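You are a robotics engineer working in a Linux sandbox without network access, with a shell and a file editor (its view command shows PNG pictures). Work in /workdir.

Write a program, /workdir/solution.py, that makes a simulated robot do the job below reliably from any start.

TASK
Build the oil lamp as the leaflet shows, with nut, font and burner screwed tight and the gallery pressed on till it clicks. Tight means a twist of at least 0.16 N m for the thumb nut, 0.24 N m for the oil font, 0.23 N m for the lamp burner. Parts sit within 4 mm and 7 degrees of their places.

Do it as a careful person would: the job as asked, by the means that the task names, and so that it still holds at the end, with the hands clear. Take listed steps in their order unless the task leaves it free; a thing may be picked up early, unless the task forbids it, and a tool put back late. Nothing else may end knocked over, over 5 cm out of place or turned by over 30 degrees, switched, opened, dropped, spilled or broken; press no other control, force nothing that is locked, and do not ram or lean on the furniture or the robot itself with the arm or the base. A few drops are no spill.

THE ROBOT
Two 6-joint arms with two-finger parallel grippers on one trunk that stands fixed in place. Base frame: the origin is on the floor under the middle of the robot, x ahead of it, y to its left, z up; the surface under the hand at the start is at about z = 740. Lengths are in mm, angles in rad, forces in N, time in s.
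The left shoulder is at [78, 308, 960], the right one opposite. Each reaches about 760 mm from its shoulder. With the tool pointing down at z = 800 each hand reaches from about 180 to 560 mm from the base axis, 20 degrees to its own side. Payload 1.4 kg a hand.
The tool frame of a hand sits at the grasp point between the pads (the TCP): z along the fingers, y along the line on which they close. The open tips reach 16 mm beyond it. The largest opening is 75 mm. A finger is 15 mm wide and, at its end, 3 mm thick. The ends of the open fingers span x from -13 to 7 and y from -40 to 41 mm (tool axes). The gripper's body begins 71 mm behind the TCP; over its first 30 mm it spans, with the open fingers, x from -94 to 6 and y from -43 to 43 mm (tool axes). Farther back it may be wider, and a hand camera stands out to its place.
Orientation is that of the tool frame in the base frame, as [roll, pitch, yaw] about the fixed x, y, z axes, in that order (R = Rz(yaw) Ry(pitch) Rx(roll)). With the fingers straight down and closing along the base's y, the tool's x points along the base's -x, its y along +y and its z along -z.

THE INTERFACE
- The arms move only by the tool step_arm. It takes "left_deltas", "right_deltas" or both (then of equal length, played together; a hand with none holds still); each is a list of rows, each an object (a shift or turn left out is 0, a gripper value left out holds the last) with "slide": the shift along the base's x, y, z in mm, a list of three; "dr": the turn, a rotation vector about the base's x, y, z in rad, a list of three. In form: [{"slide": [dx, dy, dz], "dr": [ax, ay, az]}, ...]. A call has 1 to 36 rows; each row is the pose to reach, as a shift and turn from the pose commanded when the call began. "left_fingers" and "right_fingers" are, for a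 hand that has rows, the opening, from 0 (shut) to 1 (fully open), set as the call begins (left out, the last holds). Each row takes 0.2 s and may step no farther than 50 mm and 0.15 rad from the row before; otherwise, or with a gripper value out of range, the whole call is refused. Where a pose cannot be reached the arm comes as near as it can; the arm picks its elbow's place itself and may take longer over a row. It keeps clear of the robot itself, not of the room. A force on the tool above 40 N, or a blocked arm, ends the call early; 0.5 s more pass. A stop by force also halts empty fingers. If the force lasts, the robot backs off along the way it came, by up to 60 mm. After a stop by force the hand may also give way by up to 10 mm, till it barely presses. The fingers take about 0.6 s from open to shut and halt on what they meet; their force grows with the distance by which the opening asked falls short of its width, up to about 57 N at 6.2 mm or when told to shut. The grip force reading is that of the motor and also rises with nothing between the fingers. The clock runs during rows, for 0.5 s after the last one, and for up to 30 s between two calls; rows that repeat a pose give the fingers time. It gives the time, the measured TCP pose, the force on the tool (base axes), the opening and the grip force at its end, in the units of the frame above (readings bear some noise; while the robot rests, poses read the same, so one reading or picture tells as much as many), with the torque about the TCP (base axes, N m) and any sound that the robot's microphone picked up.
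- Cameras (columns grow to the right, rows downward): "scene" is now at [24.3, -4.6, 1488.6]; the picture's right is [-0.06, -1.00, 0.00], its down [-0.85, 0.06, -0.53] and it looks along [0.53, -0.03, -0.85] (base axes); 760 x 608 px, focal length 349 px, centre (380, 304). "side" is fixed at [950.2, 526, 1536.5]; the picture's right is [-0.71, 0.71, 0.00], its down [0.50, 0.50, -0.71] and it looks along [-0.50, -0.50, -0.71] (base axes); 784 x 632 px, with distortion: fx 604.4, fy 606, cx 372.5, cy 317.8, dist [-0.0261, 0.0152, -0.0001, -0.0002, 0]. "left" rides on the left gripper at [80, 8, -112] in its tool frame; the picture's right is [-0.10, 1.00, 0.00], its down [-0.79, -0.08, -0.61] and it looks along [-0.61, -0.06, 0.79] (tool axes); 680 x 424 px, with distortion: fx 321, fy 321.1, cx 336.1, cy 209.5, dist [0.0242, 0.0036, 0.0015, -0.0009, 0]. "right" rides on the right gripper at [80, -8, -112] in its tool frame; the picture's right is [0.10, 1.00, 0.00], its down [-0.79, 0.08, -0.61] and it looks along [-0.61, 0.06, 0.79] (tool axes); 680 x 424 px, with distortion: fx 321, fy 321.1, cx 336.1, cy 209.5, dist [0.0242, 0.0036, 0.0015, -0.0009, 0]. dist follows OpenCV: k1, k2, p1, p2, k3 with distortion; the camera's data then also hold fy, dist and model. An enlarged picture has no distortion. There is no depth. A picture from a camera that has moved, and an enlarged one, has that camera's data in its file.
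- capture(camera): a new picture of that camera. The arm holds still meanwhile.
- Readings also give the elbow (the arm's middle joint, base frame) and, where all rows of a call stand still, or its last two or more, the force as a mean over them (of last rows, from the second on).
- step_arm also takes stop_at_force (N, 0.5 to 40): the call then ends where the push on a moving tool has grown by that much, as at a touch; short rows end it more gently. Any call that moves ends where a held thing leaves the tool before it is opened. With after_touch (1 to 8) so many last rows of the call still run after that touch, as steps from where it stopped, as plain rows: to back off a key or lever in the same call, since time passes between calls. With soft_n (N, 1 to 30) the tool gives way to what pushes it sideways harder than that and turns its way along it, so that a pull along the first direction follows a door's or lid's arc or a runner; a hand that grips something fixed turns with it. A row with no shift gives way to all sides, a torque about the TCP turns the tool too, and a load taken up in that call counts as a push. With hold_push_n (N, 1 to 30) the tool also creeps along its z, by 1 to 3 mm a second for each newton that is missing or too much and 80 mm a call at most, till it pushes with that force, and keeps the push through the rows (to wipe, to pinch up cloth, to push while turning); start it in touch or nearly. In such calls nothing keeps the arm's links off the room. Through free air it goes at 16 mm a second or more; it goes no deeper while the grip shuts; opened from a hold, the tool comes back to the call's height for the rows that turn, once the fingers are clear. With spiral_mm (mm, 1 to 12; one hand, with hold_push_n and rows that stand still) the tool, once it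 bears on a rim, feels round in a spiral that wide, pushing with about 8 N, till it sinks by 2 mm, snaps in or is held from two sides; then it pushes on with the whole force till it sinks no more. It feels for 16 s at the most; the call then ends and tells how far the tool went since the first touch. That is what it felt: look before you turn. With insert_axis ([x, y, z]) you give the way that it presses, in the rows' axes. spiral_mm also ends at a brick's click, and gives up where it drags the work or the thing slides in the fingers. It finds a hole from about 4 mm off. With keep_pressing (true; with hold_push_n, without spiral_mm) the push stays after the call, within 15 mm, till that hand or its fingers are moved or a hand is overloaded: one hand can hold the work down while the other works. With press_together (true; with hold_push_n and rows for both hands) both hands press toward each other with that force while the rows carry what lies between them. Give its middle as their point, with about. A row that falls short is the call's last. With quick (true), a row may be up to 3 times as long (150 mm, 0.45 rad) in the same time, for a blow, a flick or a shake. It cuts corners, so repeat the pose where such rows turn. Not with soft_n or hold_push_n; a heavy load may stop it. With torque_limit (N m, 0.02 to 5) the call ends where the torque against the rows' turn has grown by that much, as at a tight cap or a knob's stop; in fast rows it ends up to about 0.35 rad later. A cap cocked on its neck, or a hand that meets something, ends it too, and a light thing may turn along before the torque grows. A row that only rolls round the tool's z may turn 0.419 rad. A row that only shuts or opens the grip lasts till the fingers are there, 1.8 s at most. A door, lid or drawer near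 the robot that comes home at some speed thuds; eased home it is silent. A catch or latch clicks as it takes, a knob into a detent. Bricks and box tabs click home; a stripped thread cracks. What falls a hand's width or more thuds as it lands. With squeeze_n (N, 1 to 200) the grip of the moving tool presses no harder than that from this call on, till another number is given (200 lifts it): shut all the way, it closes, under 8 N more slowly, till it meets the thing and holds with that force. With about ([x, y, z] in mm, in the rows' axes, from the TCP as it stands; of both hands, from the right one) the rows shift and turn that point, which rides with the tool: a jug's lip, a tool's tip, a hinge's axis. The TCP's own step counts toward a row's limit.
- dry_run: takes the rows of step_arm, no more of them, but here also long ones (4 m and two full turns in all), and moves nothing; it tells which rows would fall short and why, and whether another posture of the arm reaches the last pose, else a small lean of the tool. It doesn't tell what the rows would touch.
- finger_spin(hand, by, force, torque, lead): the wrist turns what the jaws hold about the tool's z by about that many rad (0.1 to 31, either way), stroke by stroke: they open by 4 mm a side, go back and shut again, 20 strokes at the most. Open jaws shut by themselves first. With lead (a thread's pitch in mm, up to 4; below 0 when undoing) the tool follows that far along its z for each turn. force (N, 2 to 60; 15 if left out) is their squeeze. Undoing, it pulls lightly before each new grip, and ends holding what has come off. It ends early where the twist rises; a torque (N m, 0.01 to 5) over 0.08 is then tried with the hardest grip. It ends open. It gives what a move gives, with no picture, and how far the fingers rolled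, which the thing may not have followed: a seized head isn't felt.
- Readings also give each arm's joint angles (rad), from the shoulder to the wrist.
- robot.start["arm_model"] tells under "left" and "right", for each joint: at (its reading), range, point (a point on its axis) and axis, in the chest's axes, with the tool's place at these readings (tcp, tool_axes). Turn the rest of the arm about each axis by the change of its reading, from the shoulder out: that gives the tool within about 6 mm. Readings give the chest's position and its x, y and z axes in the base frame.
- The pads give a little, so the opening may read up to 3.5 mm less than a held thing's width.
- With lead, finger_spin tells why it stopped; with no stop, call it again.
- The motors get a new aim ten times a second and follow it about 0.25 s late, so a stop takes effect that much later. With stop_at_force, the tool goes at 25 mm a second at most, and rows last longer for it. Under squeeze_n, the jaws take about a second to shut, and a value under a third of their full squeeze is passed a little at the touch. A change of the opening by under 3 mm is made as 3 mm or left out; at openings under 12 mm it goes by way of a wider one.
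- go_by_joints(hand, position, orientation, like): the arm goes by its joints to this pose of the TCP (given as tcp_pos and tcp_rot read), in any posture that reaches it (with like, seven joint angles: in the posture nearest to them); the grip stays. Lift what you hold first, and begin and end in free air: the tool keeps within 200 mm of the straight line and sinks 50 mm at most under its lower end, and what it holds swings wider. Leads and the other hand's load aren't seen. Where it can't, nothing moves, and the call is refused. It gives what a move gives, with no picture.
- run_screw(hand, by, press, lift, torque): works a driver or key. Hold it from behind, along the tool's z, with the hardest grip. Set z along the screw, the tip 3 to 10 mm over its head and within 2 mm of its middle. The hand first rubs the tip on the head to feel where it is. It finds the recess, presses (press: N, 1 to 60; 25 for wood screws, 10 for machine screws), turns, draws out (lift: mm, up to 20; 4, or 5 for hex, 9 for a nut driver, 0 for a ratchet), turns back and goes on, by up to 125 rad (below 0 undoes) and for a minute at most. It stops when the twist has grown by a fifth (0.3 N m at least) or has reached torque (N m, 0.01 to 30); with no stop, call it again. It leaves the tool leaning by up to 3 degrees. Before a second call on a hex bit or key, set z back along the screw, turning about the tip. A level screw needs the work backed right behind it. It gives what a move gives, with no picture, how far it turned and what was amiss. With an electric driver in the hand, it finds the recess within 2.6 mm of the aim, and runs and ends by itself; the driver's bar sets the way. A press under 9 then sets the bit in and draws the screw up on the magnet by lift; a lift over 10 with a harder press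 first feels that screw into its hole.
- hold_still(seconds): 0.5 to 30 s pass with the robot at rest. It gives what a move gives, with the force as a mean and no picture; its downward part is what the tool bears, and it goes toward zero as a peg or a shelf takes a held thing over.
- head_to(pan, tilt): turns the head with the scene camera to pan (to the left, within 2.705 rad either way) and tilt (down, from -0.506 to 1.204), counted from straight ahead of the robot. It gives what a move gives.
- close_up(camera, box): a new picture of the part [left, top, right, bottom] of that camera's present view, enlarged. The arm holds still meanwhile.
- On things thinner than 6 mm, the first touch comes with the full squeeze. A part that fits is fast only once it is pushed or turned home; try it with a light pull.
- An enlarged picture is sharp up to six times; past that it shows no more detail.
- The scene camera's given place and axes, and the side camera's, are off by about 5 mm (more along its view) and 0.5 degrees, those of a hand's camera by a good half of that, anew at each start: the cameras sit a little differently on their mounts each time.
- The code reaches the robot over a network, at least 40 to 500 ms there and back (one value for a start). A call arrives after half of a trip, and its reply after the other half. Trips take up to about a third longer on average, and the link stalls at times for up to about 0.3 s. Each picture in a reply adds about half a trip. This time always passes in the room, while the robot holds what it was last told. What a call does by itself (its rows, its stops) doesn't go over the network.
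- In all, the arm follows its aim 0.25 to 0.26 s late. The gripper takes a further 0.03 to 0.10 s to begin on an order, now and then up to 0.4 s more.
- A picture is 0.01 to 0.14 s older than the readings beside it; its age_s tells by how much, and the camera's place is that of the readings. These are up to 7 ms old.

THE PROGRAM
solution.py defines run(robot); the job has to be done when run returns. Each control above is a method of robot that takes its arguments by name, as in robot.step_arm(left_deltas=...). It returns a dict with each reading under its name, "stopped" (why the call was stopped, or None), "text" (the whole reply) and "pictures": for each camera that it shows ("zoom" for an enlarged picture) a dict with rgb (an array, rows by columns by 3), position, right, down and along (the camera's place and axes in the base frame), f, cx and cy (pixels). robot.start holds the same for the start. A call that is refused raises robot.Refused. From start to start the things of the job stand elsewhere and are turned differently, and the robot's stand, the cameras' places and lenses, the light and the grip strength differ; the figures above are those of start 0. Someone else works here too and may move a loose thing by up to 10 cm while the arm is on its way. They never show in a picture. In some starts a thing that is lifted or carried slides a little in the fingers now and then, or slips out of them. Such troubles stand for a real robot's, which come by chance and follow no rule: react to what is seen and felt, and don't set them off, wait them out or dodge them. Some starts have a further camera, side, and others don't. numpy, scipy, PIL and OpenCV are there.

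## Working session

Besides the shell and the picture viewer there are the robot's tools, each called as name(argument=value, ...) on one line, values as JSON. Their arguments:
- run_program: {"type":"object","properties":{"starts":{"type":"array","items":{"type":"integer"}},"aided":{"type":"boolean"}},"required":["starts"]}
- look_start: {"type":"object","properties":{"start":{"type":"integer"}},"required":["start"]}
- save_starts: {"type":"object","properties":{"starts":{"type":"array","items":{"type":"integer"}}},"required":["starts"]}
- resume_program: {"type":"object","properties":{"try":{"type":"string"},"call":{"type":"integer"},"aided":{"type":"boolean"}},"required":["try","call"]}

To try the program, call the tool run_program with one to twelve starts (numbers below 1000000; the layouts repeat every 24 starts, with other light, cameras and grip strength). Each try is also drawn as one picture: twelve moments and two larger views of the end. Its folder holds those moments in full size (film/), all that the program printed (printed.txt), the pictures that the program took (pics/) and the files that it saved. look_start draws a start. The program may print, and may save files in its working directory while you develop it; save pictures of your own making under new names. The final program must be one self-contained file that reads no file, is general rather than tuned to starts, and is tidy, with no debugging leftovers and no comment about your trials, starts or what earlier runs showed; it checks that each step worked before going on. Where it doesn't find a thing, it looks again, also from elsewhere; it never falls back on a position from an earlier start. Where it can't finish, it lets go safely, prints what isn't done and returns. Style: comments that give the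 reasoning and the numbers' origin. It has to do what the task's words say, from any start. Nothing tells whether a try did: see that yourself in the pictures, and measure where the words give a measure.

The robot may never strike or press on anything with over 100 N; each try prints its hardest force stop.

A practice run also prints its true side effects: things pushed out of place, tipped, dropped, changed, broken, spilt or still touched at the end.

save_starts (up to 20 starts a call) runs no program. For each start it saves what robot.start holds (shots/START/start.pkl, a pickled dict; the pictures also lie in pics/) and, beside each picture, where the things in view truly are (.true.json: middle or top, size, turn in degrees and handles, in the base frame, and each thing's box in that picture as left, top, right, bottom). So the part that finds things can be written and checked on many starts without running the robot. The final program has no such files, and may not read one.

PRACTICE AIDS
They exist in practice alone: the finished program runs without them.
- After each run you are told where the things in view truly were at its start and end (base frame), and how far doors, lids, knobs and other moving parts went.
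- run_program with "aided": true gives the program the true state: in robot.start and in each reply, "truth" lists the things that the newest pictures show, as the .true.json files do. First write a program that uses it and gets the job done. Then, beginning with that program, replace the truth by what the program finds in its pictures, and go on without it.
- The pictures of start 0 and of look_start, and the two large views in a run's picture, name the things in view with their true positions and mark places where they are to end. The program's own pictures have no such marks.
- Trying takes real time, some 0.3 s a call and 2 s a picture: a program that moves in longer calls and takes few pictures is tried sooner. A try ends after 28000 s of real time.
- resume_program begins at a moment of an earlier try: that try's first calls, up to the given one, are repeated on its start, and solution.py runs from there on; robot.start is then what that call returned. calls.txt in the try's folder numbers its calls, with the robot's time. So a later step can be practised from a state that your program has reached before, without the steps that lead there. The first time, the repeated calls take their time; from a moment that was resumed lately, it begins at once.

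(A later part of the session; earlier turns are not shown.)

```bash
cd /workdir; cat src/3_vision.py src/4_world.py
```

```text
# ---------------------------------------------------------------------------- pictures

class View:
    """One picture, free of distortion, with the pose that the robot states for its camera."""

    def __init__(self, camera, stated, f, c, rgb):
        self.camera, self.stated, self.f, self.c, self.rgb = camera, stated, f, c, rgb
        self.size = np.array(rgb.shape[1::-1])
        self.smaller = {}

    @classmethod
    def of(cls, camera, picture):
        axes = np.array([picture['right'], picture['down'], picture['along']]).T
        f = np.array([picture['f'], picture.get('fy', picture['f'])])
        c = np.array([picture['cx'], picture['cy']]) - 0.5      # pixel 0 spans 0 to 1
        rgb = np.ascontiguousarray(picture['rgb'])
        if 'dist' in picture:
            rgb = cv2.undistort(rgb, np.array([[f[0], 0, c[0]], [0, f[1], c[1]], [0, 0, 1]]),
                                np.array(picture['dist'], float))
        return cls(camera, pose(Rotation.from_matrix(axes).as_matrix(), picture['position']), f, c, rgb)

    def coarse(self, part, depth):
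        """A copy so small that a search may turn a part that far off in steps of its turn_step:
        its ends then move by 3.6 pixels, about the width of an edge."""
        level = round(np.log(part.reach * part.turn_step * self.f[0] / max(depth, 60) / 3.6) / np.log(1.5))
        if level > 0 and level not in self.smaller:
            size = (self.size / 1.5 ** level).astype(int)
            scale = size / self.size
            self.smaller[level] = View(self.camera, self.stated, self.f * scale, (self.c + 0.5) * scale - 0.5,
                                       cv2.resize(self.rgb, size.tolist(), interpolation=cv2.INTER_AREA))
        return self.smaller.get(level, self)

    def project(self, X):
        return X[..., :2] / np.maximum(X[..., 2:], 1) * self.f + self.c

    def inside(self, X, border=4):
        uv = self.project(X)
        return (X[..., 2] > 20) & ((uv > border) & (uv < self.size - 1 - border)).all(-1)

    def sample(self, image, X):
        u, v = np.round(self.project(X)).astype(int).clip(0, self.size - 1).T
        return image[v, u]

    @cached_property
    def gradient(self):
        """Of the logarithm, so that shade doesn't weaken an edge, in units of the grain."""
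        image = cv2.GaussianBlur(np.log(self.rgb.astype(np.float32) + 40), (0, 0), 0.9)
        gx, gy = cv2.Sobel(image, -1, 1, 0, scale=1 / 8), cv2.Sobel(image, -1, 0, 1, scale=1 / 8)
        grain = max(float(np.median(norm(gx[::3, ::3]))), 0.002)
        return gx / grain, gy / grain

    @cached_property
    def edge_maps(self):
        """For 12 directions, how surely an edge faces that way, from 0 to 255, a little spread."""
        gx, gy = self.gradient
        xx, xy, yy = (gx * gx).sum(2), (gx * gy).sum(2), (gy * gy).sum(2)
        maps = []
        for a in np.arange(12) * np.pi / 12:
            c, s = float(np.cos(a)), float(np.sin(a))
            share = (c * c * xx + 2 * c * s * xy + s * s * yy) / (xx + yy + 9)
            maps.append(cv2.convertScaleAbs(cv2.GaussianBlur(np.square(np.square(share)), (0, 0), 1.3), alpha=255))
        maps = np.array(maps)
        maps[:, [0, -1]] = maps[:, :, [0, -1]] = 0
        return maps


def unhidden(X, pieces):
    """Which of the points no piece hides; all in the camera's frame."""
    seen = np.ones(len(X), bool)
    for shape, T in pieces:
        centre = apply(T, shape.centre)
        near = seen & (norm(np.cross(unit(X), centre)) < shape.reach)
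        if near.any():
            back = inv(T)
            seen[near] = ~shape.hides(apply(back, X[near]), back[:3, 3])
    return seen


def placed(pieces, T):
    return [(shape, T @ P) for shape, P in pieces]


class Outline:
    """The lines of some pieces that a view should show: points X in the camera's frame, and the
    lines' normals in the picture. The thing is at T, and others may hide it."""

    def __init__(self, view, pieces, T, others=(), most=150):
        self.view, self.T = view, T
        pieces = placed(pieces, T)
        spacing = 4 * max(norm(T[:3, 3]), 60) / view.f[0]      # 4 pixels
        found = []
        for shape, P in pieces:
            X, tangent, normal = shape.edges(inv(P)[:3, 3], spacing)
            found.append((apply(P, X), tangent @ P[:3, :3].T, normal @ P[:3, :3].T))
        X, tangent, normal = [np.vstack(column) for column in zip(*found)]
        keep = np.flatnonzero(view.inside(X))
        keep = keep[::len(keep) // (2 * most) + 1]
        keep = keep[unhidden(X[keep] + 0.15 * normal[keep], pieces + list(others))]
        self.X = X[keep]
        self.uv = view.project(self.X)
        run = unit(view.project(self.X + 0.05 * tangent[keep]) - self.uv)
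        self.normal = np.c_[run[:, 1], -run[:, 0]]

    def __len__(self):
        return len(self.X)

    def scan(self, shifts, maps=None):
        """How well the outline lies on edges after each of many shifts in space."""
        maps = self.view.edge_maps if maps is None else maps
        width, height = self.view.size
        X, shifts = self.X.astype(np.float32), shifts.astype(np.float32)
        scale = 1 / np.maximum(X[:, 2] + shifts[:, 2:], 1)
        u, v = [((X[:, k] + shifts[:, k, None]) * scale * float(self.view.f[k]) + float(self.view.c[k] + 0.5))
                .clip(0, self.view.size[k] - 1).astype(np.int32) for k in (0, 1)]
        facing = np.round(np.arctan2(self.normal[:, 1], self.normal[:, 0]) * 12 / np.pi).astype(int) % 12
        return maps.take((facing * height + v) * width + u).mean(1) / 255

    def slopes(self, X, normal):
        """Pixels along the normals per nudge of the thing."""
        a = normal * self.view.f / X[:, 2:]
        g = np.c_[a, -(a * X[:, :2]).sum(1) / X[:, 2]]
        return np.c_[np.cross(X - self.T[:3, 3], g), g]

    def match(self, tolerance):
        """Pairs each point with the edge across it, within about so many pixels. Gives the share
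        of points that have one, and the normal equations of the nudge that lays them on it."""
        tolerance = max(tolerance, 0.12 * self.view.f[0] / norm(self.T[:3, 3]))     # the profiles' error
        reach = np.ceil(2.2 * tolerance) + 1
        offsets = np.arange(-reach, reach + 1)
        at = (self.uv[:, None] + offsets[:, None] * self.normal[:, None]).astype(np.float32)
        gx, gy = [cv2.remap(g, at[..., 0], at[..., 1], cv2.INTER_LINEAR) for g in self.view.gradient]
        nx, ny = self.normal[:, 0, None, None], self.normal[:, 1, None, None]
        across, askew = norm(gx * nx + gy * ny), norm(gy * nx - gx * ny)[:, 1:-1]
        left, mid, right = across[:, :-2], across[:, 1:-1], across[:, 2:]
        peak = (mid > left) & (mid >= right) & (mid > 2.2) & (askew < 0.45 * mid + 0.7)
        vertex = offsets[1:-1] + 0.5 * (left - right) / np.minimum(left - 2 * mid + right, -1e-6)
        miss = np.where(peak, vertex, 0)
        weight = peak * mid / (mid + 4) * np.exp(-0.5 * (miss / tolerance) ** 2)
        best = np.arange(len(self)), weight.argmax(1)
        miss, weight = miss[best], weight[best]
        # Neighbours err alike, so an outline counts as 60 points at the most.
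        A = self.slopes(self.X, self.normal)
        weighted = A.T * weight / (max(0.6, tolerance / 2) ** 2 * max(1, len(self) / 60))
        return (weight > 0.25).mean(), weighted @ A, weighted @ miss

    def doubt(self):
        """However sharp a fit, the shapes and lenses leave its nudge this covariance. Depth
        comes from the breadth, which is off by 0.1 mm, so it is poor for a thin thing."""
        middle = self.X.mean(0)
        breadth = np.sqrt(np.linalg.eigvalsh(np.cov(self.uv.T))[0] + 1) * middle[2] / self.view.f[0]
        along = np.r_[0, 0, 0, middle * (0.002 + 0.1 / breadth)]
        return np.diag([0.002] * 3 + [0.1] * 3) ** 2 + np.outer(along, along)


TOLERANCES = (5, 3.5, 2.5, 1.8, 1.3, 1.0)       # pixels, from a rough start to a close fit
FEWEST_POINTS = 14
SEEN = 0.5      # a thing in its place has 0.7 to 0.95 of its outline on edges, a chance fit under 0.4


def fitting(shares):
    return sum(share > SEEN for share in shares.values())


# ---------------------------------------------------------------------------- what is where

# The errors of an arm, as they showed against things at known places: for each joint an offset,
# a sag per N m, a backlash and a drift with the posture; then the pose of its foot and of its
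# camera. Here are their usual values and their spread from start to start.
OFFSET, SAG, PLAY, DRIFT, FOOT, LENS = [slice(6 * k, 6 * k + 6) for k in range(6)]
DRIFT_SPREAD = np.array([0.05, 0.03, 0.04, 0.06, 0.07, 0.06]) * DEG
ARM_USUAL = np.r_[np.zeros(6), np.array([0, 0.05, 0.05, 0.3, 0.9, 0, 0.11, 0, 0, 0, 0.05, 0.04]) * DEG,
                  np.zeros(7), -0.8 * DEG, np.zeros(10)]
ARM_SPREAD = np.r_[np.array([1.5, 1, 1, 2.5, 2.5, 2.5, 0, 0.03, 0.06, 0.2, 0.5, 0,
                             0.04, 0.02, 0.02, 0.02, 0.04, 0.03]) * DEG, DRIFT_SPREAD,
                   0.5 * DEG, 0.6 * DEG, 0, 10, 10, 4, [0.3 * DEG] * 3, [3] * 3]


class World:
    """An extended Kalman filter over the errors of the arms and cameras and the poses of the
    things. A thing's pose is kept in the frame of what bears it: the table (None), a hand or
    the base. So a held part and the lamp are known to each other far better than to the room."""

    def __init__(self, mounts):
        self.mount = mounts
        self.slot, count = {}, 0
        for key in [*SIDE, 'scene', *PARTS]:
            self.slot[key] = slice(count, count + (36 if key in SIDE else 6))
            count = self.slot[key].stop
        self.P = np.zeros((count, count))
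        self.error = {hand: ARM_USUAL.copy() for hand in SIDE} | {'scene': np.zeros(6)}
        self.local, self.parent, self.last_seen = {}, {}, {}
        self.q, self.width = {}, {}
        self.play = {hand: np.zeros(6) for hand in SIDE}
        for hand in SIDE:
            self.widen(hand, ARM_SPREAD)
        self.widen('scene', [0.6 * DEG] * 3 + [7] * 3)

    def widen(self, key, spread):
        self.P[self.slot[key], self.slot[key]] += np.diag(np.square(spread))

    def loosen(self, name, tilt=0.0, turn=0.0, side=0.0, axial=0.0):
        """Allows for a thing having moved, in its own axes."""
        self.widen(name, [tilt, tilt, turn * bool(PARTS[name].period), side, side, axial])

    def stray(self, name, across, high=0.0):
        """Allows for a thing having moved across the table, however it lies."""
        axes = self.pose(name)[:3, :3]
        self.P[self.slot[name], self.slot[name]][3:, 3:] += axes.T @ np.diag([across, across, high]) ** 2 @ axes

    def jostle(self, name, mm):
        """Allows for a thing having been touched, where it lies or on the lamp."""
        flat = abs(self.pose(name)[2, 2]) > 0.999 and self.parent[name] is None
        self.loosen(name, tilt=0 if flat else 0.02 * mm, turn=0.015 * mm)
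        self.stray(name, mm, 0 if flat else mm / 3)

    def forget(self, name):
        if name in self.local:
            self.last_seen[name] = self.middle(name)
        self.P[self.slot[name]] = self.P[:, self.slot[name]] = 0
        self.local.pop(name, None)
        self.parent.pop(name, None)

    def put(self, name, T, parent=None, **spread):
        local = inv(self.pose(parent)) @ T
        self.forget(name)
        self.local[name], self.parent[name] = local, parent
        self.loosen(name, **spread)

    def turn_over(self, name):
        """Takes the other end of a reversible part for its foot."""
        self.put(name, self.pose(name) @ pose(rx(np.pi), 2 * PARTS[name].middle), self.parent[name])
        self.jostle(name, 3)

    def middle(self, name):
        return apply(self.pose(name), PARTS[name].middle)

    def on_axis(self, height):
        return apply(self.pose('base'), [0, 0, height])

    def on_lamp(self, name):
        return inv(self.pose('base')) @ self.pose(name)

    def lamp_top(self, without=None):
        return max([PARTS['base'].height] + [self.local[name][2, 3] + PARTS[name].height
                                             for name in self.borne_by('base') if name != without])

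    def borne_by(self, parent):
        return [name for name in self.local if self.parent[name] == parent]

    def move_arm(self, hand, q):
        """Takes a new reading: the backlash changes sides, and the drift is drawn anew in part."""
        step = q - self.q.get(hand, q)
        self.q[hand] = q
        self.play[hand] = np.clip(self.play[hand] - step / 0.002, -1, 1)
        kept = np.exp(-np.abs(step) / 0.05 - norm(step) / 0.5)
        self.error[hand][DRIFT] *= kept
        k = self.slot[hand].start + np.arange(36)[DRIFT]
        self.P[k] *= kept[:, None]
        self.P[:, k] *= kept
        self.P[k, k] += (1 - kept ** 2) * DRIFT_SPREAD ** 2

    def load_torques(self, hand, q):
        return sum((joint_torques(hand, q, [0, 0, -9.81 * PARTS[name].kg],
                                  apply(self.local[name], PARTS[name].mass_centre))
                    for name in self.borne_by(hand)), np.zeros(6))

    def foot(self, hand):
        p = shoulder(hand) - [0, 0, 40]
        return shift(p) @ step_of(self.error[hand][FOOT]) @ shift(-p)

    def joint_error(self, hand, q):
        """True less read joint angles, and the torques that bend the arm."""
        e = self.error[hand]
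        torques = weight_torques(*linkage(hand, q + e[OFFSET])) + self.load_torques(hand, q)
        return e[OFFSET] + e[SAG] * torques + e[PLAY] * self.play[hand] + e[DRIFT], torques

    def reading_for(self, hand, T):
        """The joint readings at which the tool truly is at T."""
        q = inverse(hand, inv(self.foot(hand)) @ T)
        return q - self.joint_error(hand, q - self.error[hand][OFFSET])[0]

    def pose(self, key):
        if key is None:
            return EYE
        if key in SIDE:
            return self.foot(key) @ forward(key, self.q[key] + self.joint_error(key, self.q[key])[0])
        return self.pose(self.parent[key]) @ self.local[key]

    def frame(self, key):
        """A pose, with its twist per unit of each entry of the state."""
        J = np.zeros((6, len(self.P)))
        if key is None:
            return EYE, J
        if key in SIDE:
            error, torques = self.joint_error(key, self.q[key])
            T, points, axes = linkage(key, self.q[key] + error)
            foot = self.foot(key)
            points, axes = apply(foot, points), axes @ foot[:3, :3].T
            S = np.c_[axes, np.cross(points, axes)].T
            J[:, self.slot[key]][:, :30] = np.c_[S, S * torques, S * self.play[key], S,
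                                                 twists(points[0] - [0, 0, 40])]
            return foot @ T, J
        T, J = self.frame(self.parent[key])
        T = T @ self.local[key]
        J[:, self.slot[key]] = twists(T[:3, 3], T[:3, :3])
        return T, J

    def camera(self, camera, stated=None):
        """The same for a camera; the head's stays put, and needs its stated pose."""
        if camera == 'scene':
            T, J = nudge(stated, self.error['scene']), self.frame(None)[1]
            J[:, self.slot['scene']] = twists(T[:3, 3])
            return T, J
        T, J = self.frame(camera)
        T = T @ self.mount[camera] @ step_of(self.error[camera][LENS])
        J[:, self.slot[camera]][:, LENS] = twists(T[:3, 3], T[:3, :3])
        return T, J

    def eye(self, view):
        return self.camera(view.camera, view.stated)[0]

    def screens(self, view):
        """By name, the pieces that can hide something, in the camera's frame."""
        back = inv(self.eye(view))
        out = {hand: placed(hand_pieces(self.width[hand]) + [(CAMERA, EYE)] * (hand != view.camera),
                            back @ self.pose(hand))
               + placed(arm_pieces(hand, self.q[hand]), back @ self.foot(hand)) for hand in SIDE}
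        return out | {name: placed(PARTS[name].pieces, back @ self.pose(name))
                      for name in self.local if not PARTS[name].glass}

    def outlines(self, view, names, most):
        """For the things in sight: the outline, and its nudge per unit of the state."""
        C, Jc = self.camera(view.camera, view.stated)
        screens, out = self.screens(view), {}
        owners = np.array([key for key, pieces in screens.items() for _ in pieces])
        pieces = [piece for pieces in screens.values() for piece in pieces]
        centres = np.array([apply(T, shape.centre) for shape, T in pieces])
        spans = np.array([shape.reach for shape, _ in pieces]) / norm(centres)
        spans = np.where(spans < 1, np.arcsin(spans.clip(0, 1)), np.pi)
        for name in names:
            part = PARTS[name]
            T, J = self.frame(name)
            seen = inv(C) @ T
            middle = apply(seen, part.middle)
            if not view.inside(middle, -1.5 * part.reach * view.f[0] / max(middle[2], 20)):
                continue
            apart = np.arccos((unit(centres) @ unit(middle)).clip(-1, 1))
            near = (apart < spans + np.arcsin(min(1, part.reach / norm(middle)))) & (owners != name)
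            outline = Outline(view, part.pieces, seen, [pieces[k] for k in np.flatnonzero(near)], most)
            if len(outline) >= FEWEST_POINTS:
                out[name] = outline, np.linalg.solve(twists(T[:3, 3], C[:3, :3]), J - Jc)
        return out

    def pair_up(self, view, names):
        """Finds each outline roughly, in as wide a window as its uncertainty asks for. Of the
        likely places it takes those that agree best with one error of the camera."""
        found, sure = [], []
        for name, (outline, J) in self.outlines(view, names, 50).items():
            middle = outline.X.mean(0)
            H = outline.slopes(np.array([middle, middle]), np.eye(2)) @ J
            spread = np.sqrt(np.diag(H @ self.P @ H.T).max())
            if spread < 2:
                sure.append(name)
            span = np.arange(0, min(3.2 * spread + 5, 160), 2.0)
            moves = grid(*[np.r_[-span[:0:-1], span]] * 2)
            score = outline.scan(np.c_[moves * middle[2] / view.f, 0 * moves[:, 0]])
            score = (score - min(np.median(score), 0.15)) * min(1, len(outline) / 50) ** 0.5
            square = score.reshape(2 * len(span) - 1, -1).astype(np.float32)
            peaks = np.flatnonzero((square == cv2.dilate(square, np.ones((3, 3)))).ravel()
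                                   & (score > max(0.1, score.max() / 2)))
            peaks = peaks[np.argsort(-score[peaks])[:25]]
            if len(peaks):
                found.append((name, H, moves[peaks], score[peaks], 1.5 + 0.02 * np.ptp(outline.uv, axis=0).max()))
        if not found:
            return sure, []
        found.sort(key=lambda entry: -entry[3][0])
        H = np.vstack([entry[1] for entry in found])
        prior = H @ self.P @ H.T + np.diag(np.repeat([entry[4] for entry in found], 2) ** 2)
        seeds = sorted((-score, i, j) for i, entry in enumerate(found) for j, score in enumerate(entry[3][:3]))
        best = 0, []
        for _, first, choice in seeds[:20]:
            mean, C, total, pairs = np.zeros(len(H)), prior, 0, []
            for i in sorted(range(len(found)), key=lambda i: i != first):
                name, slopes, moves, scores, _ = found[i]
                k = slice(2 * i, 2 * i + 2)
                weight, miss = np.linalg.inv(C[k, k]), moves - mean[k]
                chi = (miss @ weight * miss).sum(1)
                gain = np.where(chi < 16, scores - 0.012 * chi, -1)
                j = choice if i == first else gain.argmax()
                if gain[j] >= 0.1:
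                    total += gain[j] ** 2
                    pairs.append((name, slopes / 2, moves[j] / 2))      # good to 2 pixels
                    K = C[:, k] @ weight
                    mean, C = mean + K @ miss[j], C - K @ C[k]
            if total > best[0]:
                best = total, pairs
        return list(dict.fromkeys([pair[0] for pair in best[1]] + sure)), [pair[1:] for pair in best[1]]

    def observe(self, view, names=None, least=1):
        """Fits the state to a picture, unless fewer than least things fit then. Gives, for each
        thing that it should show, the share of the outline that lies on edges."""
        names = list(self.local) if names is None else names
        errors, poses = {key: e.copy() for key, e in self.error.items()}, dict(self.local)

        def move_to(x):
            self.error = {key: e + x[self.slot[key]] for key, e in errors.items()}
            self.local = {name: T @ step_of(x[self.slot[name]]) for name, T in poses.items()}

        def solve(rows, x):
            H = np.vstack([row[0] for row in rows])
            miss = np.concatenate([row[1] for row in rows]) + H @ x
            S = H @ self.P @ H.T + np.eye(len(miss))
            K = np.linalg.solve(S, H @ self.P).T
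            move_to(K @ miss)
            return K @ miss, K @ H

        x, gain = np.zeros(len(self.P)), np.zeros_like(self.P)
        paired, rows = self.pair_up(view, names)
        if rows:
            x = solve(rows, x)[0]
        for tolerance in TOLERANCES:
            rows = []
            for outline, J in self.outlines(view, paired, 150).values():
                share, information, pull = outline.match(tolerance)
                if share > 0.35:
                    C = np.linalg.inv(information + np.diag([0.1] * 3 + [1e-5] * 3))
                    whiten = np.linalg.inv(np.linalg.cholesky(C + outline.doubt()))
                    rows.append((whiten @ J, whiten @ C @ pull))
            if not rows:
                break
            x, gain = solve(rows, x)
        shares = {name: outline.match(1.3)[0] for name, (outline, _) in self.outlines(view, names, 150).items()}
        if rows and fitting(shares) >= least:
            self.P = self.P - gain @ self.P
            self.P = (self.P + self.P.T) / 2
        else:
            move_to(0 * x)
        return shares
```

```bash
cd /workdir; cat src/5_finder.py src/6_space.py
```

```text
# ---------------------------------------------------------------------------- looking for things

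def tints(view):
    """Log red / green, log blue / green and log brightness of each pixel."""
    L = np.log(cv2.GaussianBlur(view.rgb, (0, 0), 1).astype(np.float32) + 8)
    return np.dstack([L[..., 0] - L[..., 1], L[..., 2] - L[..., 1], L.mean(2)])


def colour_masks(tint):
    """From tints taken against the table's, which rids them of light and colour cast. The bounds
    enclose what the materials measured under many lights. Steel and glass show the table's blue."""
    red, blue, bright = np.moveaxis(tint, 2, 0)
    return {'blue': np.hypot(red, blue) < 0.14,
            'pale': (np.hypot(red - 0.21, blue + 0.2) < 0.17) & (bright > -0.7),
            'dark': (np.hypot(red - 0.12, blue + 0.1) < 0.22) & (bright < -0.3),
            'brass': (blue < -0.35) & (red > 0) & (red < -0.6 * blue),
            'copper': (blue < -0.15) & (red > np.maximum(0.35, -0.7 * blue)),
            'green': (blue < -0.1) & (red < -0.03),
            'wood': (np.hypot(red - 0.38, blue + 0.5) < 0.17) & (bright > -0.4)}


class Table:
    """The rectangle of the blue table top, as the head sees it."""

    def __init__(self, view):
        xs, ys = np.arange(100, 1200, 5.0), np.arange(-900, 1000, 5.0)
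        xy = grid(xs, ys)
        X = apply(inv(view.stated), joined(xy, TABLE))
        tint = view.sample(tints(view), X)
        ahead = (np.abs(xy - [500, 0]) < [150, 350]).all(1)
        tint -= np.median(tint[ahead], 0)
        # Halfway between the table's blue and grey, which lies 0.4 lower on this scale.
        blue = (view.inside(X) & (tint[:, 1] - tint[:, 0] > -0.2)).reshape(len(xs), -1).astype(np.uint8)
        labels = cv2.connectedComponents(cv2.morphologyEx(blue, cv2.MORPH_OPEN, np.ones((5, 5))))[1].ravel()
        top = xy[labels == np.bincount(labels[ahead & (labels > 0)]).argmax()]
        middle, sides, angle = cv2.minAreaRect(top.astype(np.float32))
        quarters = round(angle / 90)
        self.T = pose(rz((angle - 90 * quarters) * DEG), [*middle, TABLE])
        self.half = np.roll(sides, quarters) / 2

    def margin(self, xy):
        """How far points lie within the edges."""
        return (self.half - np.abs((xy - self.T[:2, 3]) @ self.T[:2, :2])).min(-1)

    def points(self, step, margin=0.0):
        """A grid over the part of it that an arm can reach."""
        xy = grid(*[np.linspace(margin - h, h - margin, int(2 * (h - margin) / step) + 2) for h in self.half])
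        xy = xy @ self.T[:2, :2].T + self.T[:2, 3]
        return xy[np.minimum(distance('left', xy), distance('right', xy)) < 800]


def best_shift(view, eye, pieces, T, axes, reaches, maps=None, others=()):
    """Slides a thing from T along two axes of the room, to where it lies best on edges."""
    outline = Outline(view, pieces, inv(eye) @ T, others, most=50)
    if len(outline) < FEWEST_POINTS:
        return 0, T
    step = 2.5 * outline.X[:, 2].mean() / view.f[0]         # the width of a ridge in the edge maps
    shifts = grid(*[np.linspace(-r, r, 2 * int(r / step) + 1) for r in reaches]) @ axes
    score = outline.scan(shifts @ eye[:3, :3], maps)
    return score.max(), shift(shifts[score.argmax()]) @ T


def distinct(candidates, count):
    """The best few of some (score, pose, ...) that differ in place or tilt, without their scores."""
    kept = []
    for score, T, *rest in sorted(candidates, key=lambda candidate: -candidate[0]):
        if score < 0.12 or len(kept) == count:
            break
        if all(norm(T[:3, 3] - U[:3, 3]) > 10 or T[:3, 2] @ U[:3, 2] < 0.9 for U, *_ in kept):
            kept.append((T, *rest))
    return kept


def turns_at(part, tilt):
    """A part at a tilt, toward all sides."""
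    return list(rz(np.arange(0, 2 * np.pi, part.turn_step / max(np.sin(tilt), 1e-3))) @ ry(tilt))


def turns_of(part, fallen):
    """The ways in which a part may be turned: upright, or also in each way that it can lie."""
    step = part.turn_step
    if part is PARTS['leaflet']:        # it faces the robot
        return list(rz(np.arange(-0.5, 0.5, step / 2)))
    turns = list(rz(np.arange(0, part.period, step))) if part.period and not part.trim else [rz(0)]
    if fallen and part.seat:
        for tilt in sorted({part.resting_tilt(k * DEG) for k in range(0, 91 if part.reversible else 181, 2)} - {0}):
            turns += turns_at(part, tilt)
    return turns


class Search:
    """Looks in one picture for things whose places are not known."""

    def __init__(self, world, table, view):
        self.world, self.table, self.view = world, table, view
        self.eye = world.eye(view)
        self.back = inv(self.eye)

    @cached_property
    def colours(self):
        xy = self.table.points(15, 30)
        X = apply(self.back, joined(xy, TABLE))
        X = X[self.view.inside(X)]
        X = X[unhidden(X, self.screens())]
        tint = tints(self.view)
        masks = colour_masks(tint - (np.median(self.view.sample(tint, X), 0) if len(X) else 0))
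        # A flat metal face may mirror a light so brightly that its colour is lost.
        glare = self.view.rgb[..., 0] > 245
        return masks | {metal: masks[metal] | glare for metal in ('brass', 'copper')}

    def screens(self):
        return [piece for pieces in self.world.screens(self.view).values() for piece in pieces]

    def unexplained(self):
        """The pixels that show no known thing. The base is left in, as things may lie on it."""
        mask = np.ones(self.view.size[::-1], np.uint8)
        for name in [name for name in self.world.local if name != 'base' and not PARTS[name].glass]:
            X = apply(self.back @ self.world.pose(name), PARTS[name].skin[:, :3])
            X = X[self.view.inside(X, -20)]
            for uv, depth in zip(np.round(self.view.project(X)).astype(int).tolist(), X[:, 2]):
                cv2.circle(mask, uv, round(0.7 * PARTS[name].spacing * self.view.f[0] / depth), 0, -1)
        return mask

    def painted(self, part):
        return np.any([self.colours[colour] for colour in part.colours], 0)

    def clues(self, part, depth, free):
        """A coarse view, with its free pixels in a part's colours and the edges next to those."""
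        view = self.view.coarse(part, depth)
        paint, free = [cv2.resize(mask, view.size.tolist(), interpolation=cv2.INTER_NEAREST)
                       for mask in (self.painted(part) * free, free)]
        return view, paint, view.edge_maps * (cv2.dilate(paint, np.ones((7, 7))) * free)

    def candidates(self, name, fallen, cells, size, free):
        """The likeliest poses of a part within some square cells of the table."""
        part = PARTS[name]
        view, paint, maps = self.clues(part, np.median(apply(self.back, joined(cells, TABLE))[:, 2]), free)
        floors = [(xy, TABLE) for xy in cells]
        if fallen and 'base' in self.world.local:
            plate = self.world.pose('base')[:2, 3]
            floors += [(xy, TABLE + 20) for xy in cells if norm(xy - plate) < 70 + size / 2]
        turns, found = turns_of(part, fallen), []
        for xy, floor in floors:
            span = np.array([-1, 1]) * (size / 2 + part.reach)
            box = grid(xy[0] + span, xy[1] + span, [floor, floor + part.height])
            uv = view.project(apply(self.back, box)).clip(0, view.size).astype(int)
            (left, top), (right, bottom) = uv.min(0), uv.max(0)
            scale = view.f[0] / norm(self.eye[:3, 3] - [*xy, floor])
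            if paint[top:bottom, left:right].sum() > 0.2 * (part.radius * scale) ** 2:
                found += [(*best_shift(view, self.eye, part.body, part.lying(R, xy, floor), EYE[:2, :3],
                                       [0.55 * size] * 2, maps), self, floor) for R in turns]
        return found

    def guesses(self, name, point, within):
        """The likeliest ways in which a fallen part lies near a point, as (quality, pose, floor).
        Without a floor it leans or hangs on something, and so may be turned anyhow."""
        part, ray, depth = PARTS[name], unit(point - self.eye[:3, 3]), apply(self.back, point)[2]
        everywhere = np.ones(self.view.size[::-1], np.uint8)
        view, _, maps = self.clues(part, depth, everywhere)
        step = part.turn_step * depth       # along the ray, this moves the ends as far as a step of turn
        places = point + np.outer(np.arange(-round(within / step), round(within / step) + 1) * step, ray)
        turns = [R for tilt in np.arange(0, 1.64 if part.reversible else 3.2, part.turn_step)
                 for R in turns_at(part, tilt)]
        lodged = [(*best_shift(view, self.eye, part.body, pose(R, place - R @ part.middle), self.eye[:3, :2].T,
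                               [within] * 2, maps), self, None) for R in turns for place in places]
        resting = self.candidates(name, True, point[None, :2], 2 * within, everywhere)
        fits = [(self.polish(name, T, floor), floor) for T, _, floor in distinct(resting, 8) + distinct(lodged, 25)]
        guesses = [(self.quality(name, T) + 0.05 * bool(floor), T, floor) for T, floor in fits]
        return sorted([guess for guess in guesses if guess[0] > 0.4], key=lambda guess: -guess[0])

    def confirm(self, name, T, floor, ray):
        """Fits a guess that was made along another ray, where its depth is unsure. Gives its
        quality here, and its pose."""
        part, seen = PARTS[name], apply(T, PARTS[name].middle) - self.eye[:3, 3]
        T = best_shift(self.view.coarse(part, norm(seen)), self.eye, part.body, T,
                       np.array([ray, unit(np.cross(ray, seen))]), [20, 5], others=self.screens())[1]
        T = self.polish(name, T, floor)
        return self.quality(name, T), T

    def enter(self, name, T):
        flat = abs(T[2, 2]) > 0.999
        self.world.put(name, self.turn_trim(name, T), turn=0.1, tilt=0 if flat else 0.1)
        self.world.stray(name, 15, 0.2 if flat else 2)

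    def polish(self, name, T, floor=None):
        """Fits a part, which may lie on a floor, to the edges near it."""
        part, screens = PARTS[name], self.screens()
        free = slice(2 if floor and abs(T[2, 2]) > 0.999 else 0, 5 if floor else 6)
        coarse = self.view.coarse(part, (self.back @ T)[2, 3])
        for view, tolerance in [(coarse, 2.5), (coarse, 1.5)] + [(self.view, t) for t in TOLERANCES[1:]]:
            outline = Outline(view, part.body, self.back @ T, screens)
            if len(outline) < FEWEST_POINTS:
                break
            _, information, pull = outline.match(tolerance)
            centre = apply(T, part.mass_centre)
            B = np.linalg.solve(twists(T[:3, 3], self.eye[:3, :3]), twists(centre))[:, free]
            damping = np.diag(np.repeat([100, 0.04], 3)[free])      # 0.1 rad and 5 mm a step
            x = np.zeros(6)
            x[free] = np.linalg.solve(B.T @ information @ B + damping, B.T @ pull)
            R, centre = rot(x[:3]) @ T[:3, :3], centre + x[3:]
            T = part.lying(R, centre[:2], floor) if floor else pose(R, centre - R @ part.mass_centre)
        return T

    def turn_trim(self, name, T):
        """Turns a part about its axis till its spokes or its knob lie on edges."""
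        part = PARTS[name]

        def fit(angle):
            seen = self.back @ T @ spin(angle)
            outline = Outline(self.view, part.trim, seen, placed(part.body, seen))
            return outline.scan(np.zeros((1, 3)))[0] * min(len(outline), 25) if len(outline) else 0

        return T @ spin(max(np.arange(0, part.period, 3 * DEG), key=fit)) if part.trim else T

    def quality(self, name, T):
        """From 0 to 1: the share of the outline that lies on edges, cut down if little of the
        part shows or if it has the wrong colour."""
        part, screens, seen = PARTS[name], self.screens(), self.back @ T
        outline = Outline(self.view, part.body, seen, screens)
        X, normal = apply(seen, part.skin[:, :3]), part.skin[:, 3:] @ seen[:3, :3].T
        X = (X + 0.2 * normal)[(unit(X) * normal).sum(1) < -0.3]
        X = X[unhidden(X, placed(part.pieces, seen))]
        shown = self.view.inside(X) & unhidden(X, screens)
        if len(outline) < FEWEST_POINTS or not shown.any():
            return 0
        painted = self.view.sample(self.painted(part), X[shown]).mean()
        return outline.match(1.3)[0] * min(1, painted / 0.7) * min(1, shown.mean() / 0.6)


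def find(world, table, views, names, fallen=False, near=None, within=0, barren=(), least=0.55):
    """Looks for things on the table, all over it or within so many mm of a point, but not at a
    barren (name, point). Enters those that it finds in the world, and gives their qualities."""
    searches = [Search(world, table, view) for view in views]
    # Within a cell this size, a thing is seen from nearly the same side.
    size = 0.13 * (searches[0].eye[2, 3] - TABLE)
    cells = table.points(size, size / 2)
    if near is not None:
        cells = cells[norm(cells - near[:2]) < within + size]
    X = joined(cells, TABLE + 20)
    off_centre = np.array([np.abs(s.view.project(apply(s.back, X)) / s.view.size - 0.5).max(1) for s in searches])
    shares = [cells[(off_centre.argmin(0) == k) & (off_centre[k] < 0.5)] for k in range(len(searches))]
    found = {}
    # A small or faint outline can fit a detail of a large thing, so those have the first claim.
    # The last round tries many more places for what is still missing.
    large = [name for name in names if PARTS[name].reach > 20 and not PARTS[name].glass]
    for wanted, tries in ((large, 4), (names, 4), (names, 15)):
        masks, shortlist = [search.unexplained() for search in searches], []
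        for name in [name for name in wanted if name not in found]:
            rough = [candidate for search, share, mask in zip(searches, shares, masks) if len(share)
                     for candidate in search.candidates(name, fallen, share, size, mask)]
            for point in [point for other, point in barren if other == name]:
                rough = [candidate for candidate in rough if norm(apply(candidate[1], PARTS[name].middle) - point) > 25]
            for T, search, floor in distinct(rough, tries * (3 if fallen else 1)):
                T = search.polish(name, T, floor)
                shortlist.append((search.quality(name, T), name, T, search))
        shortlist.sort(key=lambda entry: -entry[0] * PARTS[entry[1]].reach ** 0.3)
        for quality, name, T, search in shortlist:
            if name not in found and quality > least and search.quality(name, T) > least:
                found[name] = quality, search
                search.enter(name, T)
    for search in searches:
        world.observe(search.view, [name for name in found if found[name][1] is search])
    return {name: quality for name, (quality, _) in found.items()}


# ---------------------------------------------------------------------------- room to move

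def finger_balls():
    """Balls (x, y, z, radius) that fill a finger whose pad lies at y = 0."""
    balls = []
    for z in (14.2, 9, 4, -2, -9, -17, -26, -36, -47, -58):
        r = np.interp(z, *FINGER_SECTIONS[:, :2].T) / 2
        back = np.interp(z, [-50, -30, -18, 0, 16], [-90, -45, -30, -15, -5])       # with its slide
        balls += [(x, r, z, r) for x in np.linspace(back + r, 7 - r, int((7 - back) / max(5, 1.7 * r)) + 1)]
    return np.array(balls)


FINGER_BALLS = finger_balls()
# The palm, the wrist's motor and the bar that carries the camera.
BODY_BALLS = np.vstack([grid(np.linspace(-81, -7, 6), np.linspace(-30, 30, 5), [-84], [15]),
                        grid([-44], [0], [-115, -140, -166], [34]),
                        [(x, 0, -105 - 0.17 * x, 11) for x in range(0, 80, 15)]])
# Balls along the arm, as shares of the way from one of its bends to the next.
ARM_BEND = np.array([0] * 4 + [1] + [2] * 5 + [3] * 2 + [4])
ARM_SHARE = np.array([0, 0.25, 0.5, 0.75, 0, 0, 0.2, 0.4, 0.6, 0.8, 0, 0.5, 0.75])[:, None]
SWING = np.array([550, 450, 400, 260, 200, 130])        # about the mm that the hand sweeps per rad
PARKED = np.array([0, -0.3, 1.6, 0.7, 0, 0])            # high up, and out of the head's sight


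def moved(T, balls):
    return joined(balls[..., :3] @ np.swapaxes(T[..., :3, :3], -1, -2) + T[..., None, :3, 3], balls[..., 3])


def hand_balls(world, hand, width):
    finger = FINGER_BALLS + [0, width / 2, 0, 0]
    camera = joined(world.mount[hand][:3, 3] + [7, 0, -10], 21)
    return np.vstack([finger, finger * [1, -1, 1, 1], BODY_BALLS, camera])


def part_balls(name, T):
    return moved(T, joined(PARTS[name].skin[:, :3], 1))


def arm_balls(joints, axes):
    corners = bends(joints, axes)
    return joined(corners[..., ARM_BEND, :] * (1 - ARM_SHARE) + corners[..., ARM_BEND + 1, :] * ARM_SHARE, 50)


def trunk_gaps(balls):
    """To the robot's shelf, its arms' pedestals and its mast. It stays 29 mm away from them by
    itself, and would cut short a move that comes nearer; 6 mm more allow for the arm's errors."""
    x, y, z, r = np.moveaxis(np.abs(balls), -1, 0)
    shelf = np.sqrt((x - 150).clip(0) ** 2 + (y - 430).clip(0) ** 2 + (z - 830).clip(0) ** 2)
    pedestal = np.hypot((np.hypot(x - 60, y - 300) - 55).clip(0), (z - 1010).clip(0))
    return np.minimum(np.minimum(shelf, pedestal), np.hypot(x, y) - 40) - r - 35


def part_gaps(part, T, balls, far, pieces=None):
    """For each row of balls, its least gap to a part at T; gaps over far don't matter."""
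    pieces, gaps = pieces or part.pieces, np.full(balls.shape[:-1], float(far))
    x, y, z = apply(T, part.middle)
    span = part.reach + far + balls[..., 3]
    near = (np.abs(balls[..., 0] - x) < span) & (np.abs(balls[..., 1] - y) < span) & (balls[..., 2] - z < span)
    if near.any():
        X = balls[near]
        gaps[near] = np.min([shape.gap(apply(inv(T @ P), X[:, :3])) for shape, P in pieces], 0) - X[:, 3]
    return gaps.min(-1)


class Space:
    """What one arm has to keep clear of, but for the things or the arm named in skip."""

    def __init__(self, world, table, hand, skip=()):
        self.world, self.table, self.hand = world, table, hand
        self.foot, self.error = world.foot(hand), world.joint_error(hand, world.q[hand])[0]
        self.things = {name: world.pose(name) for name in world.local
                       if name not in skip and world.parent[name] != hand}
        self.other_arm = np.zeros((0, 4))
        if OTHER[hand] not in skip:
            self.make_way(world.q[OTHER[hand]])

    def make_way(self, reading):
        """Keeps clear of the other arm in a posture."""
        other = OTHER[self.hand]
        tool, *arm = linkage(other, reading + self.world.joint_error(other, reading)[0])
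        rough_hand = np.array([(-5, 0, -10, 55), (-45, 0, -70, 70), (-44, 0, -150, 45), (75, 0, -118, 45)])
        load = [joined(apply(self.world.local[name], PARTS[name].middle), PARTS[name].reach)
                for name in self.world.borne_by(other)]
        balls = np.vstack([moved(tool, np.vstack([rough_hand, *load])), arm_balls(*arm)])
        self.other_arm = np.vstack([self.other_arm, moved(self.world.foot(other), balls)])

    def readings(self, tools):
        return inverse(self.hand, inv(self.foot) @ tools) - self.error

    def clearance(self, readings, balls, far, grazing=False):
        """The least gap to anything in each posture, for the arm and these balls on its tool.
        When grazing, the table counts only if more than the very fingertips touch it."""
        q = readings.reshape(-1, 6)
        tools, *arm = linkage(self.hand, q + self.error)
        balls_now = np.concatenate([moved(self.foot @ tools, balls), moved(self.foot, arm_balls(*arm))], 1)
        z, r = balls_now[..., 2] - TABLE, balls_now[..., 3]
        gaps = np.where((z - 1.3 * r).min(1) > -2.5, far, -1) if grazing else (z - r).min(1)
        # A railing with tall posts runs 45 mm beyond the table's right edge. On the left there
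        # is only another table, of which nothing is known.
        across = (balls_now[..., :2] - self.table.T[:2, 3]) @ self.table.T[:2, 1]
        gaps = np.minimum(gaps, (self.table.half[1] + np.minimum(25 + across, 80 - across) - r).min(1))
        low, high = balls_now.min(1)[:, :3] - 50, balls_now.max(1)[:, :3] + 50
        for name, T in self.things.items():
            middle = apply(T, PARTS[name].middle)
            near = norm(middle - middle.clip(low, high)) < PARTS[name].reach + far
            if near.any():
                gaps[near] = np.minimum(gaps[near], part_gaps(PARTS[name], T, balls_now[near], far))
        if len(self.other_arm):
            few = balls_now[:, ::-3]
            apart = cdist(few[..., :3].reshape(-1, 3), self.other_arm[:, :3]) - self.other_arm[:, 3]
            gaps = np.minimum(gaps, (apart.min(1).reshape(len(q), -1) - few[..., 3]).min(1))
        trunk = trunk_gaps(moved(forward(self.hand, q), balls[::-2])).min(1)       # its margin is in it
        gaps = np.where(trunk < 0, np.minimum(gaps, trunk), gaps)
        return gaps.clip(None, far).reshape(readings.shape[:-1])

    def room(self, tools, balls, far=6):
        """The least gap along each of some short moves: tools holds their steps as its first
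        axis. Moves that can't be reached get -1."""
        readings = self.readings(tools)
        gaps = np.where(in_range(readings).all(0), far, -1.0)
        for step in readings:
            still_free = gaps > 0
            if still_free.any():
                gaps[still_free] = np.minimum(gaps[still_free], self.clearance(step[still_free], balls, far, True))
        return gaps

    def merit(self, tools, balls, heights):
        """Of coming down on each of the tool poses through some heights: for a wide gap, a
        straight wrist and an elbow that has reach to spare."""
        paths = np.array([up(height) @ tools for height in heights])
        gaps, q = self.room(paths, balls), self.readings(paths)
        strain = 2 * norm(q[0, ..., 4:]) + 10 * (CRANK + 0.6 - q[..., 2].min(0)).clip(0)
        return np.where(gaps > 0.5, gaps - strain, -np.inf)

    def route(self, start, goal, balls, margin):
        """Postures that lead to the goal in straight joint moves, or None. It is the shortest
        way over some poses above and behind both ends, whose legs are checked as they come up."""
        ends = np.array([start, goal])
        rng, nodes = np.random.default_rng(0), [ends]
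        for q in ends:
            rise, back, tip = grid([0, 40, 90, 150, 260], [0, 70, 160], [0, 0.4]).T
            tools = shift(np.outer(back, -rz(q[0])[:, 0])) @ up(rise) @ forward(self.hand, q)
            tools[:, :3, :3] = rz(q[0]) @ ry(-tip) @ rz(-q[0]) @ tools[:, :3, :3]
            nodes += [inverse(self.hand, tools[1:]), q + rng.normal(0, 70, (12, 6)) / SWING,
                      [np.r_[q[0], PARKED[1:]]]]
        nodes = np.vstack(nodes + [PARKED])
        gaps = self.clearance(nodes, balls, margin)
        nodes = np.vstack([ends, nodes[2:][in_range(nodes[2:]) & (gaps[2:] > 0.7 * margin)]])

        def free(a, b):
            q = np.linspace(a, b, int(np.abs((b - a) * SWING).sum() / 16) + 3)
            # An end may lie nearer to something; the full margin is due 200 mm from it.
            due = gaps[:2] - 1.5 + np.abs((q[:, None] - ends) * SWING).sum(2) * margin / 200
            due = due.min(1).clip(None, 0.7 * margin)
            return all((self.clearance(q[k::3], balls, margin) >= due[k::3]).all() for k in range(3))

        cost, checked = cdist(nodes * SWING, nodes * SWING) + 40, set()
        for _ in range(250):
            before = dijkstra(cost, indices=1, return_predecessors=True)[1]
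            if before[0] < 0:
                break
            path = [0]
            while path[-1] != 1:
                path.append(before[path[-1]])
            for leg in zip(path, path[1:]):
                if leg not in checked and not free(*nodes[list(leg)]):
                    cost[leg] = cost[leg[::-1]] = np.inf
                    break
                checked.add(leg)
            else:
                return nodes[path[1:]]
        return None

    def viewpoints(self, point, distances, elevations, margin):
        """Postures from which the hand's camera sees a point above its fingers, each with its
        (azimuth from the point, distance, elevation, roll)."""
        choices = grid(np.arange(-np.pi, np.pi, 0.2), distances, elevations, [0, 0.7, -0.7, 1.4, -1.4])
        azimuth, far, elevation, roll = choices.T
        sight = lean(azimuth + np.pi, np.pi / 2 - elevation)
        R = sight @ rz(roll) @ ry(0.33)         # the fingertips show 0.56 rad off the tool's z
        q = self.readings(pose(R, point - far[:, None] * sight[..., 2] - R @ self.world.mount[self.hand][:3, 3]))
        good = in_range(q, 0.12) & (np.abs(q[:, 0]) < 1.7)
        if good.any():
            good[good] = self.clearance(q[good], hand_balls(self.world, self.hand, 75), margin) >= margin
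        return q[good], choices[good]
```

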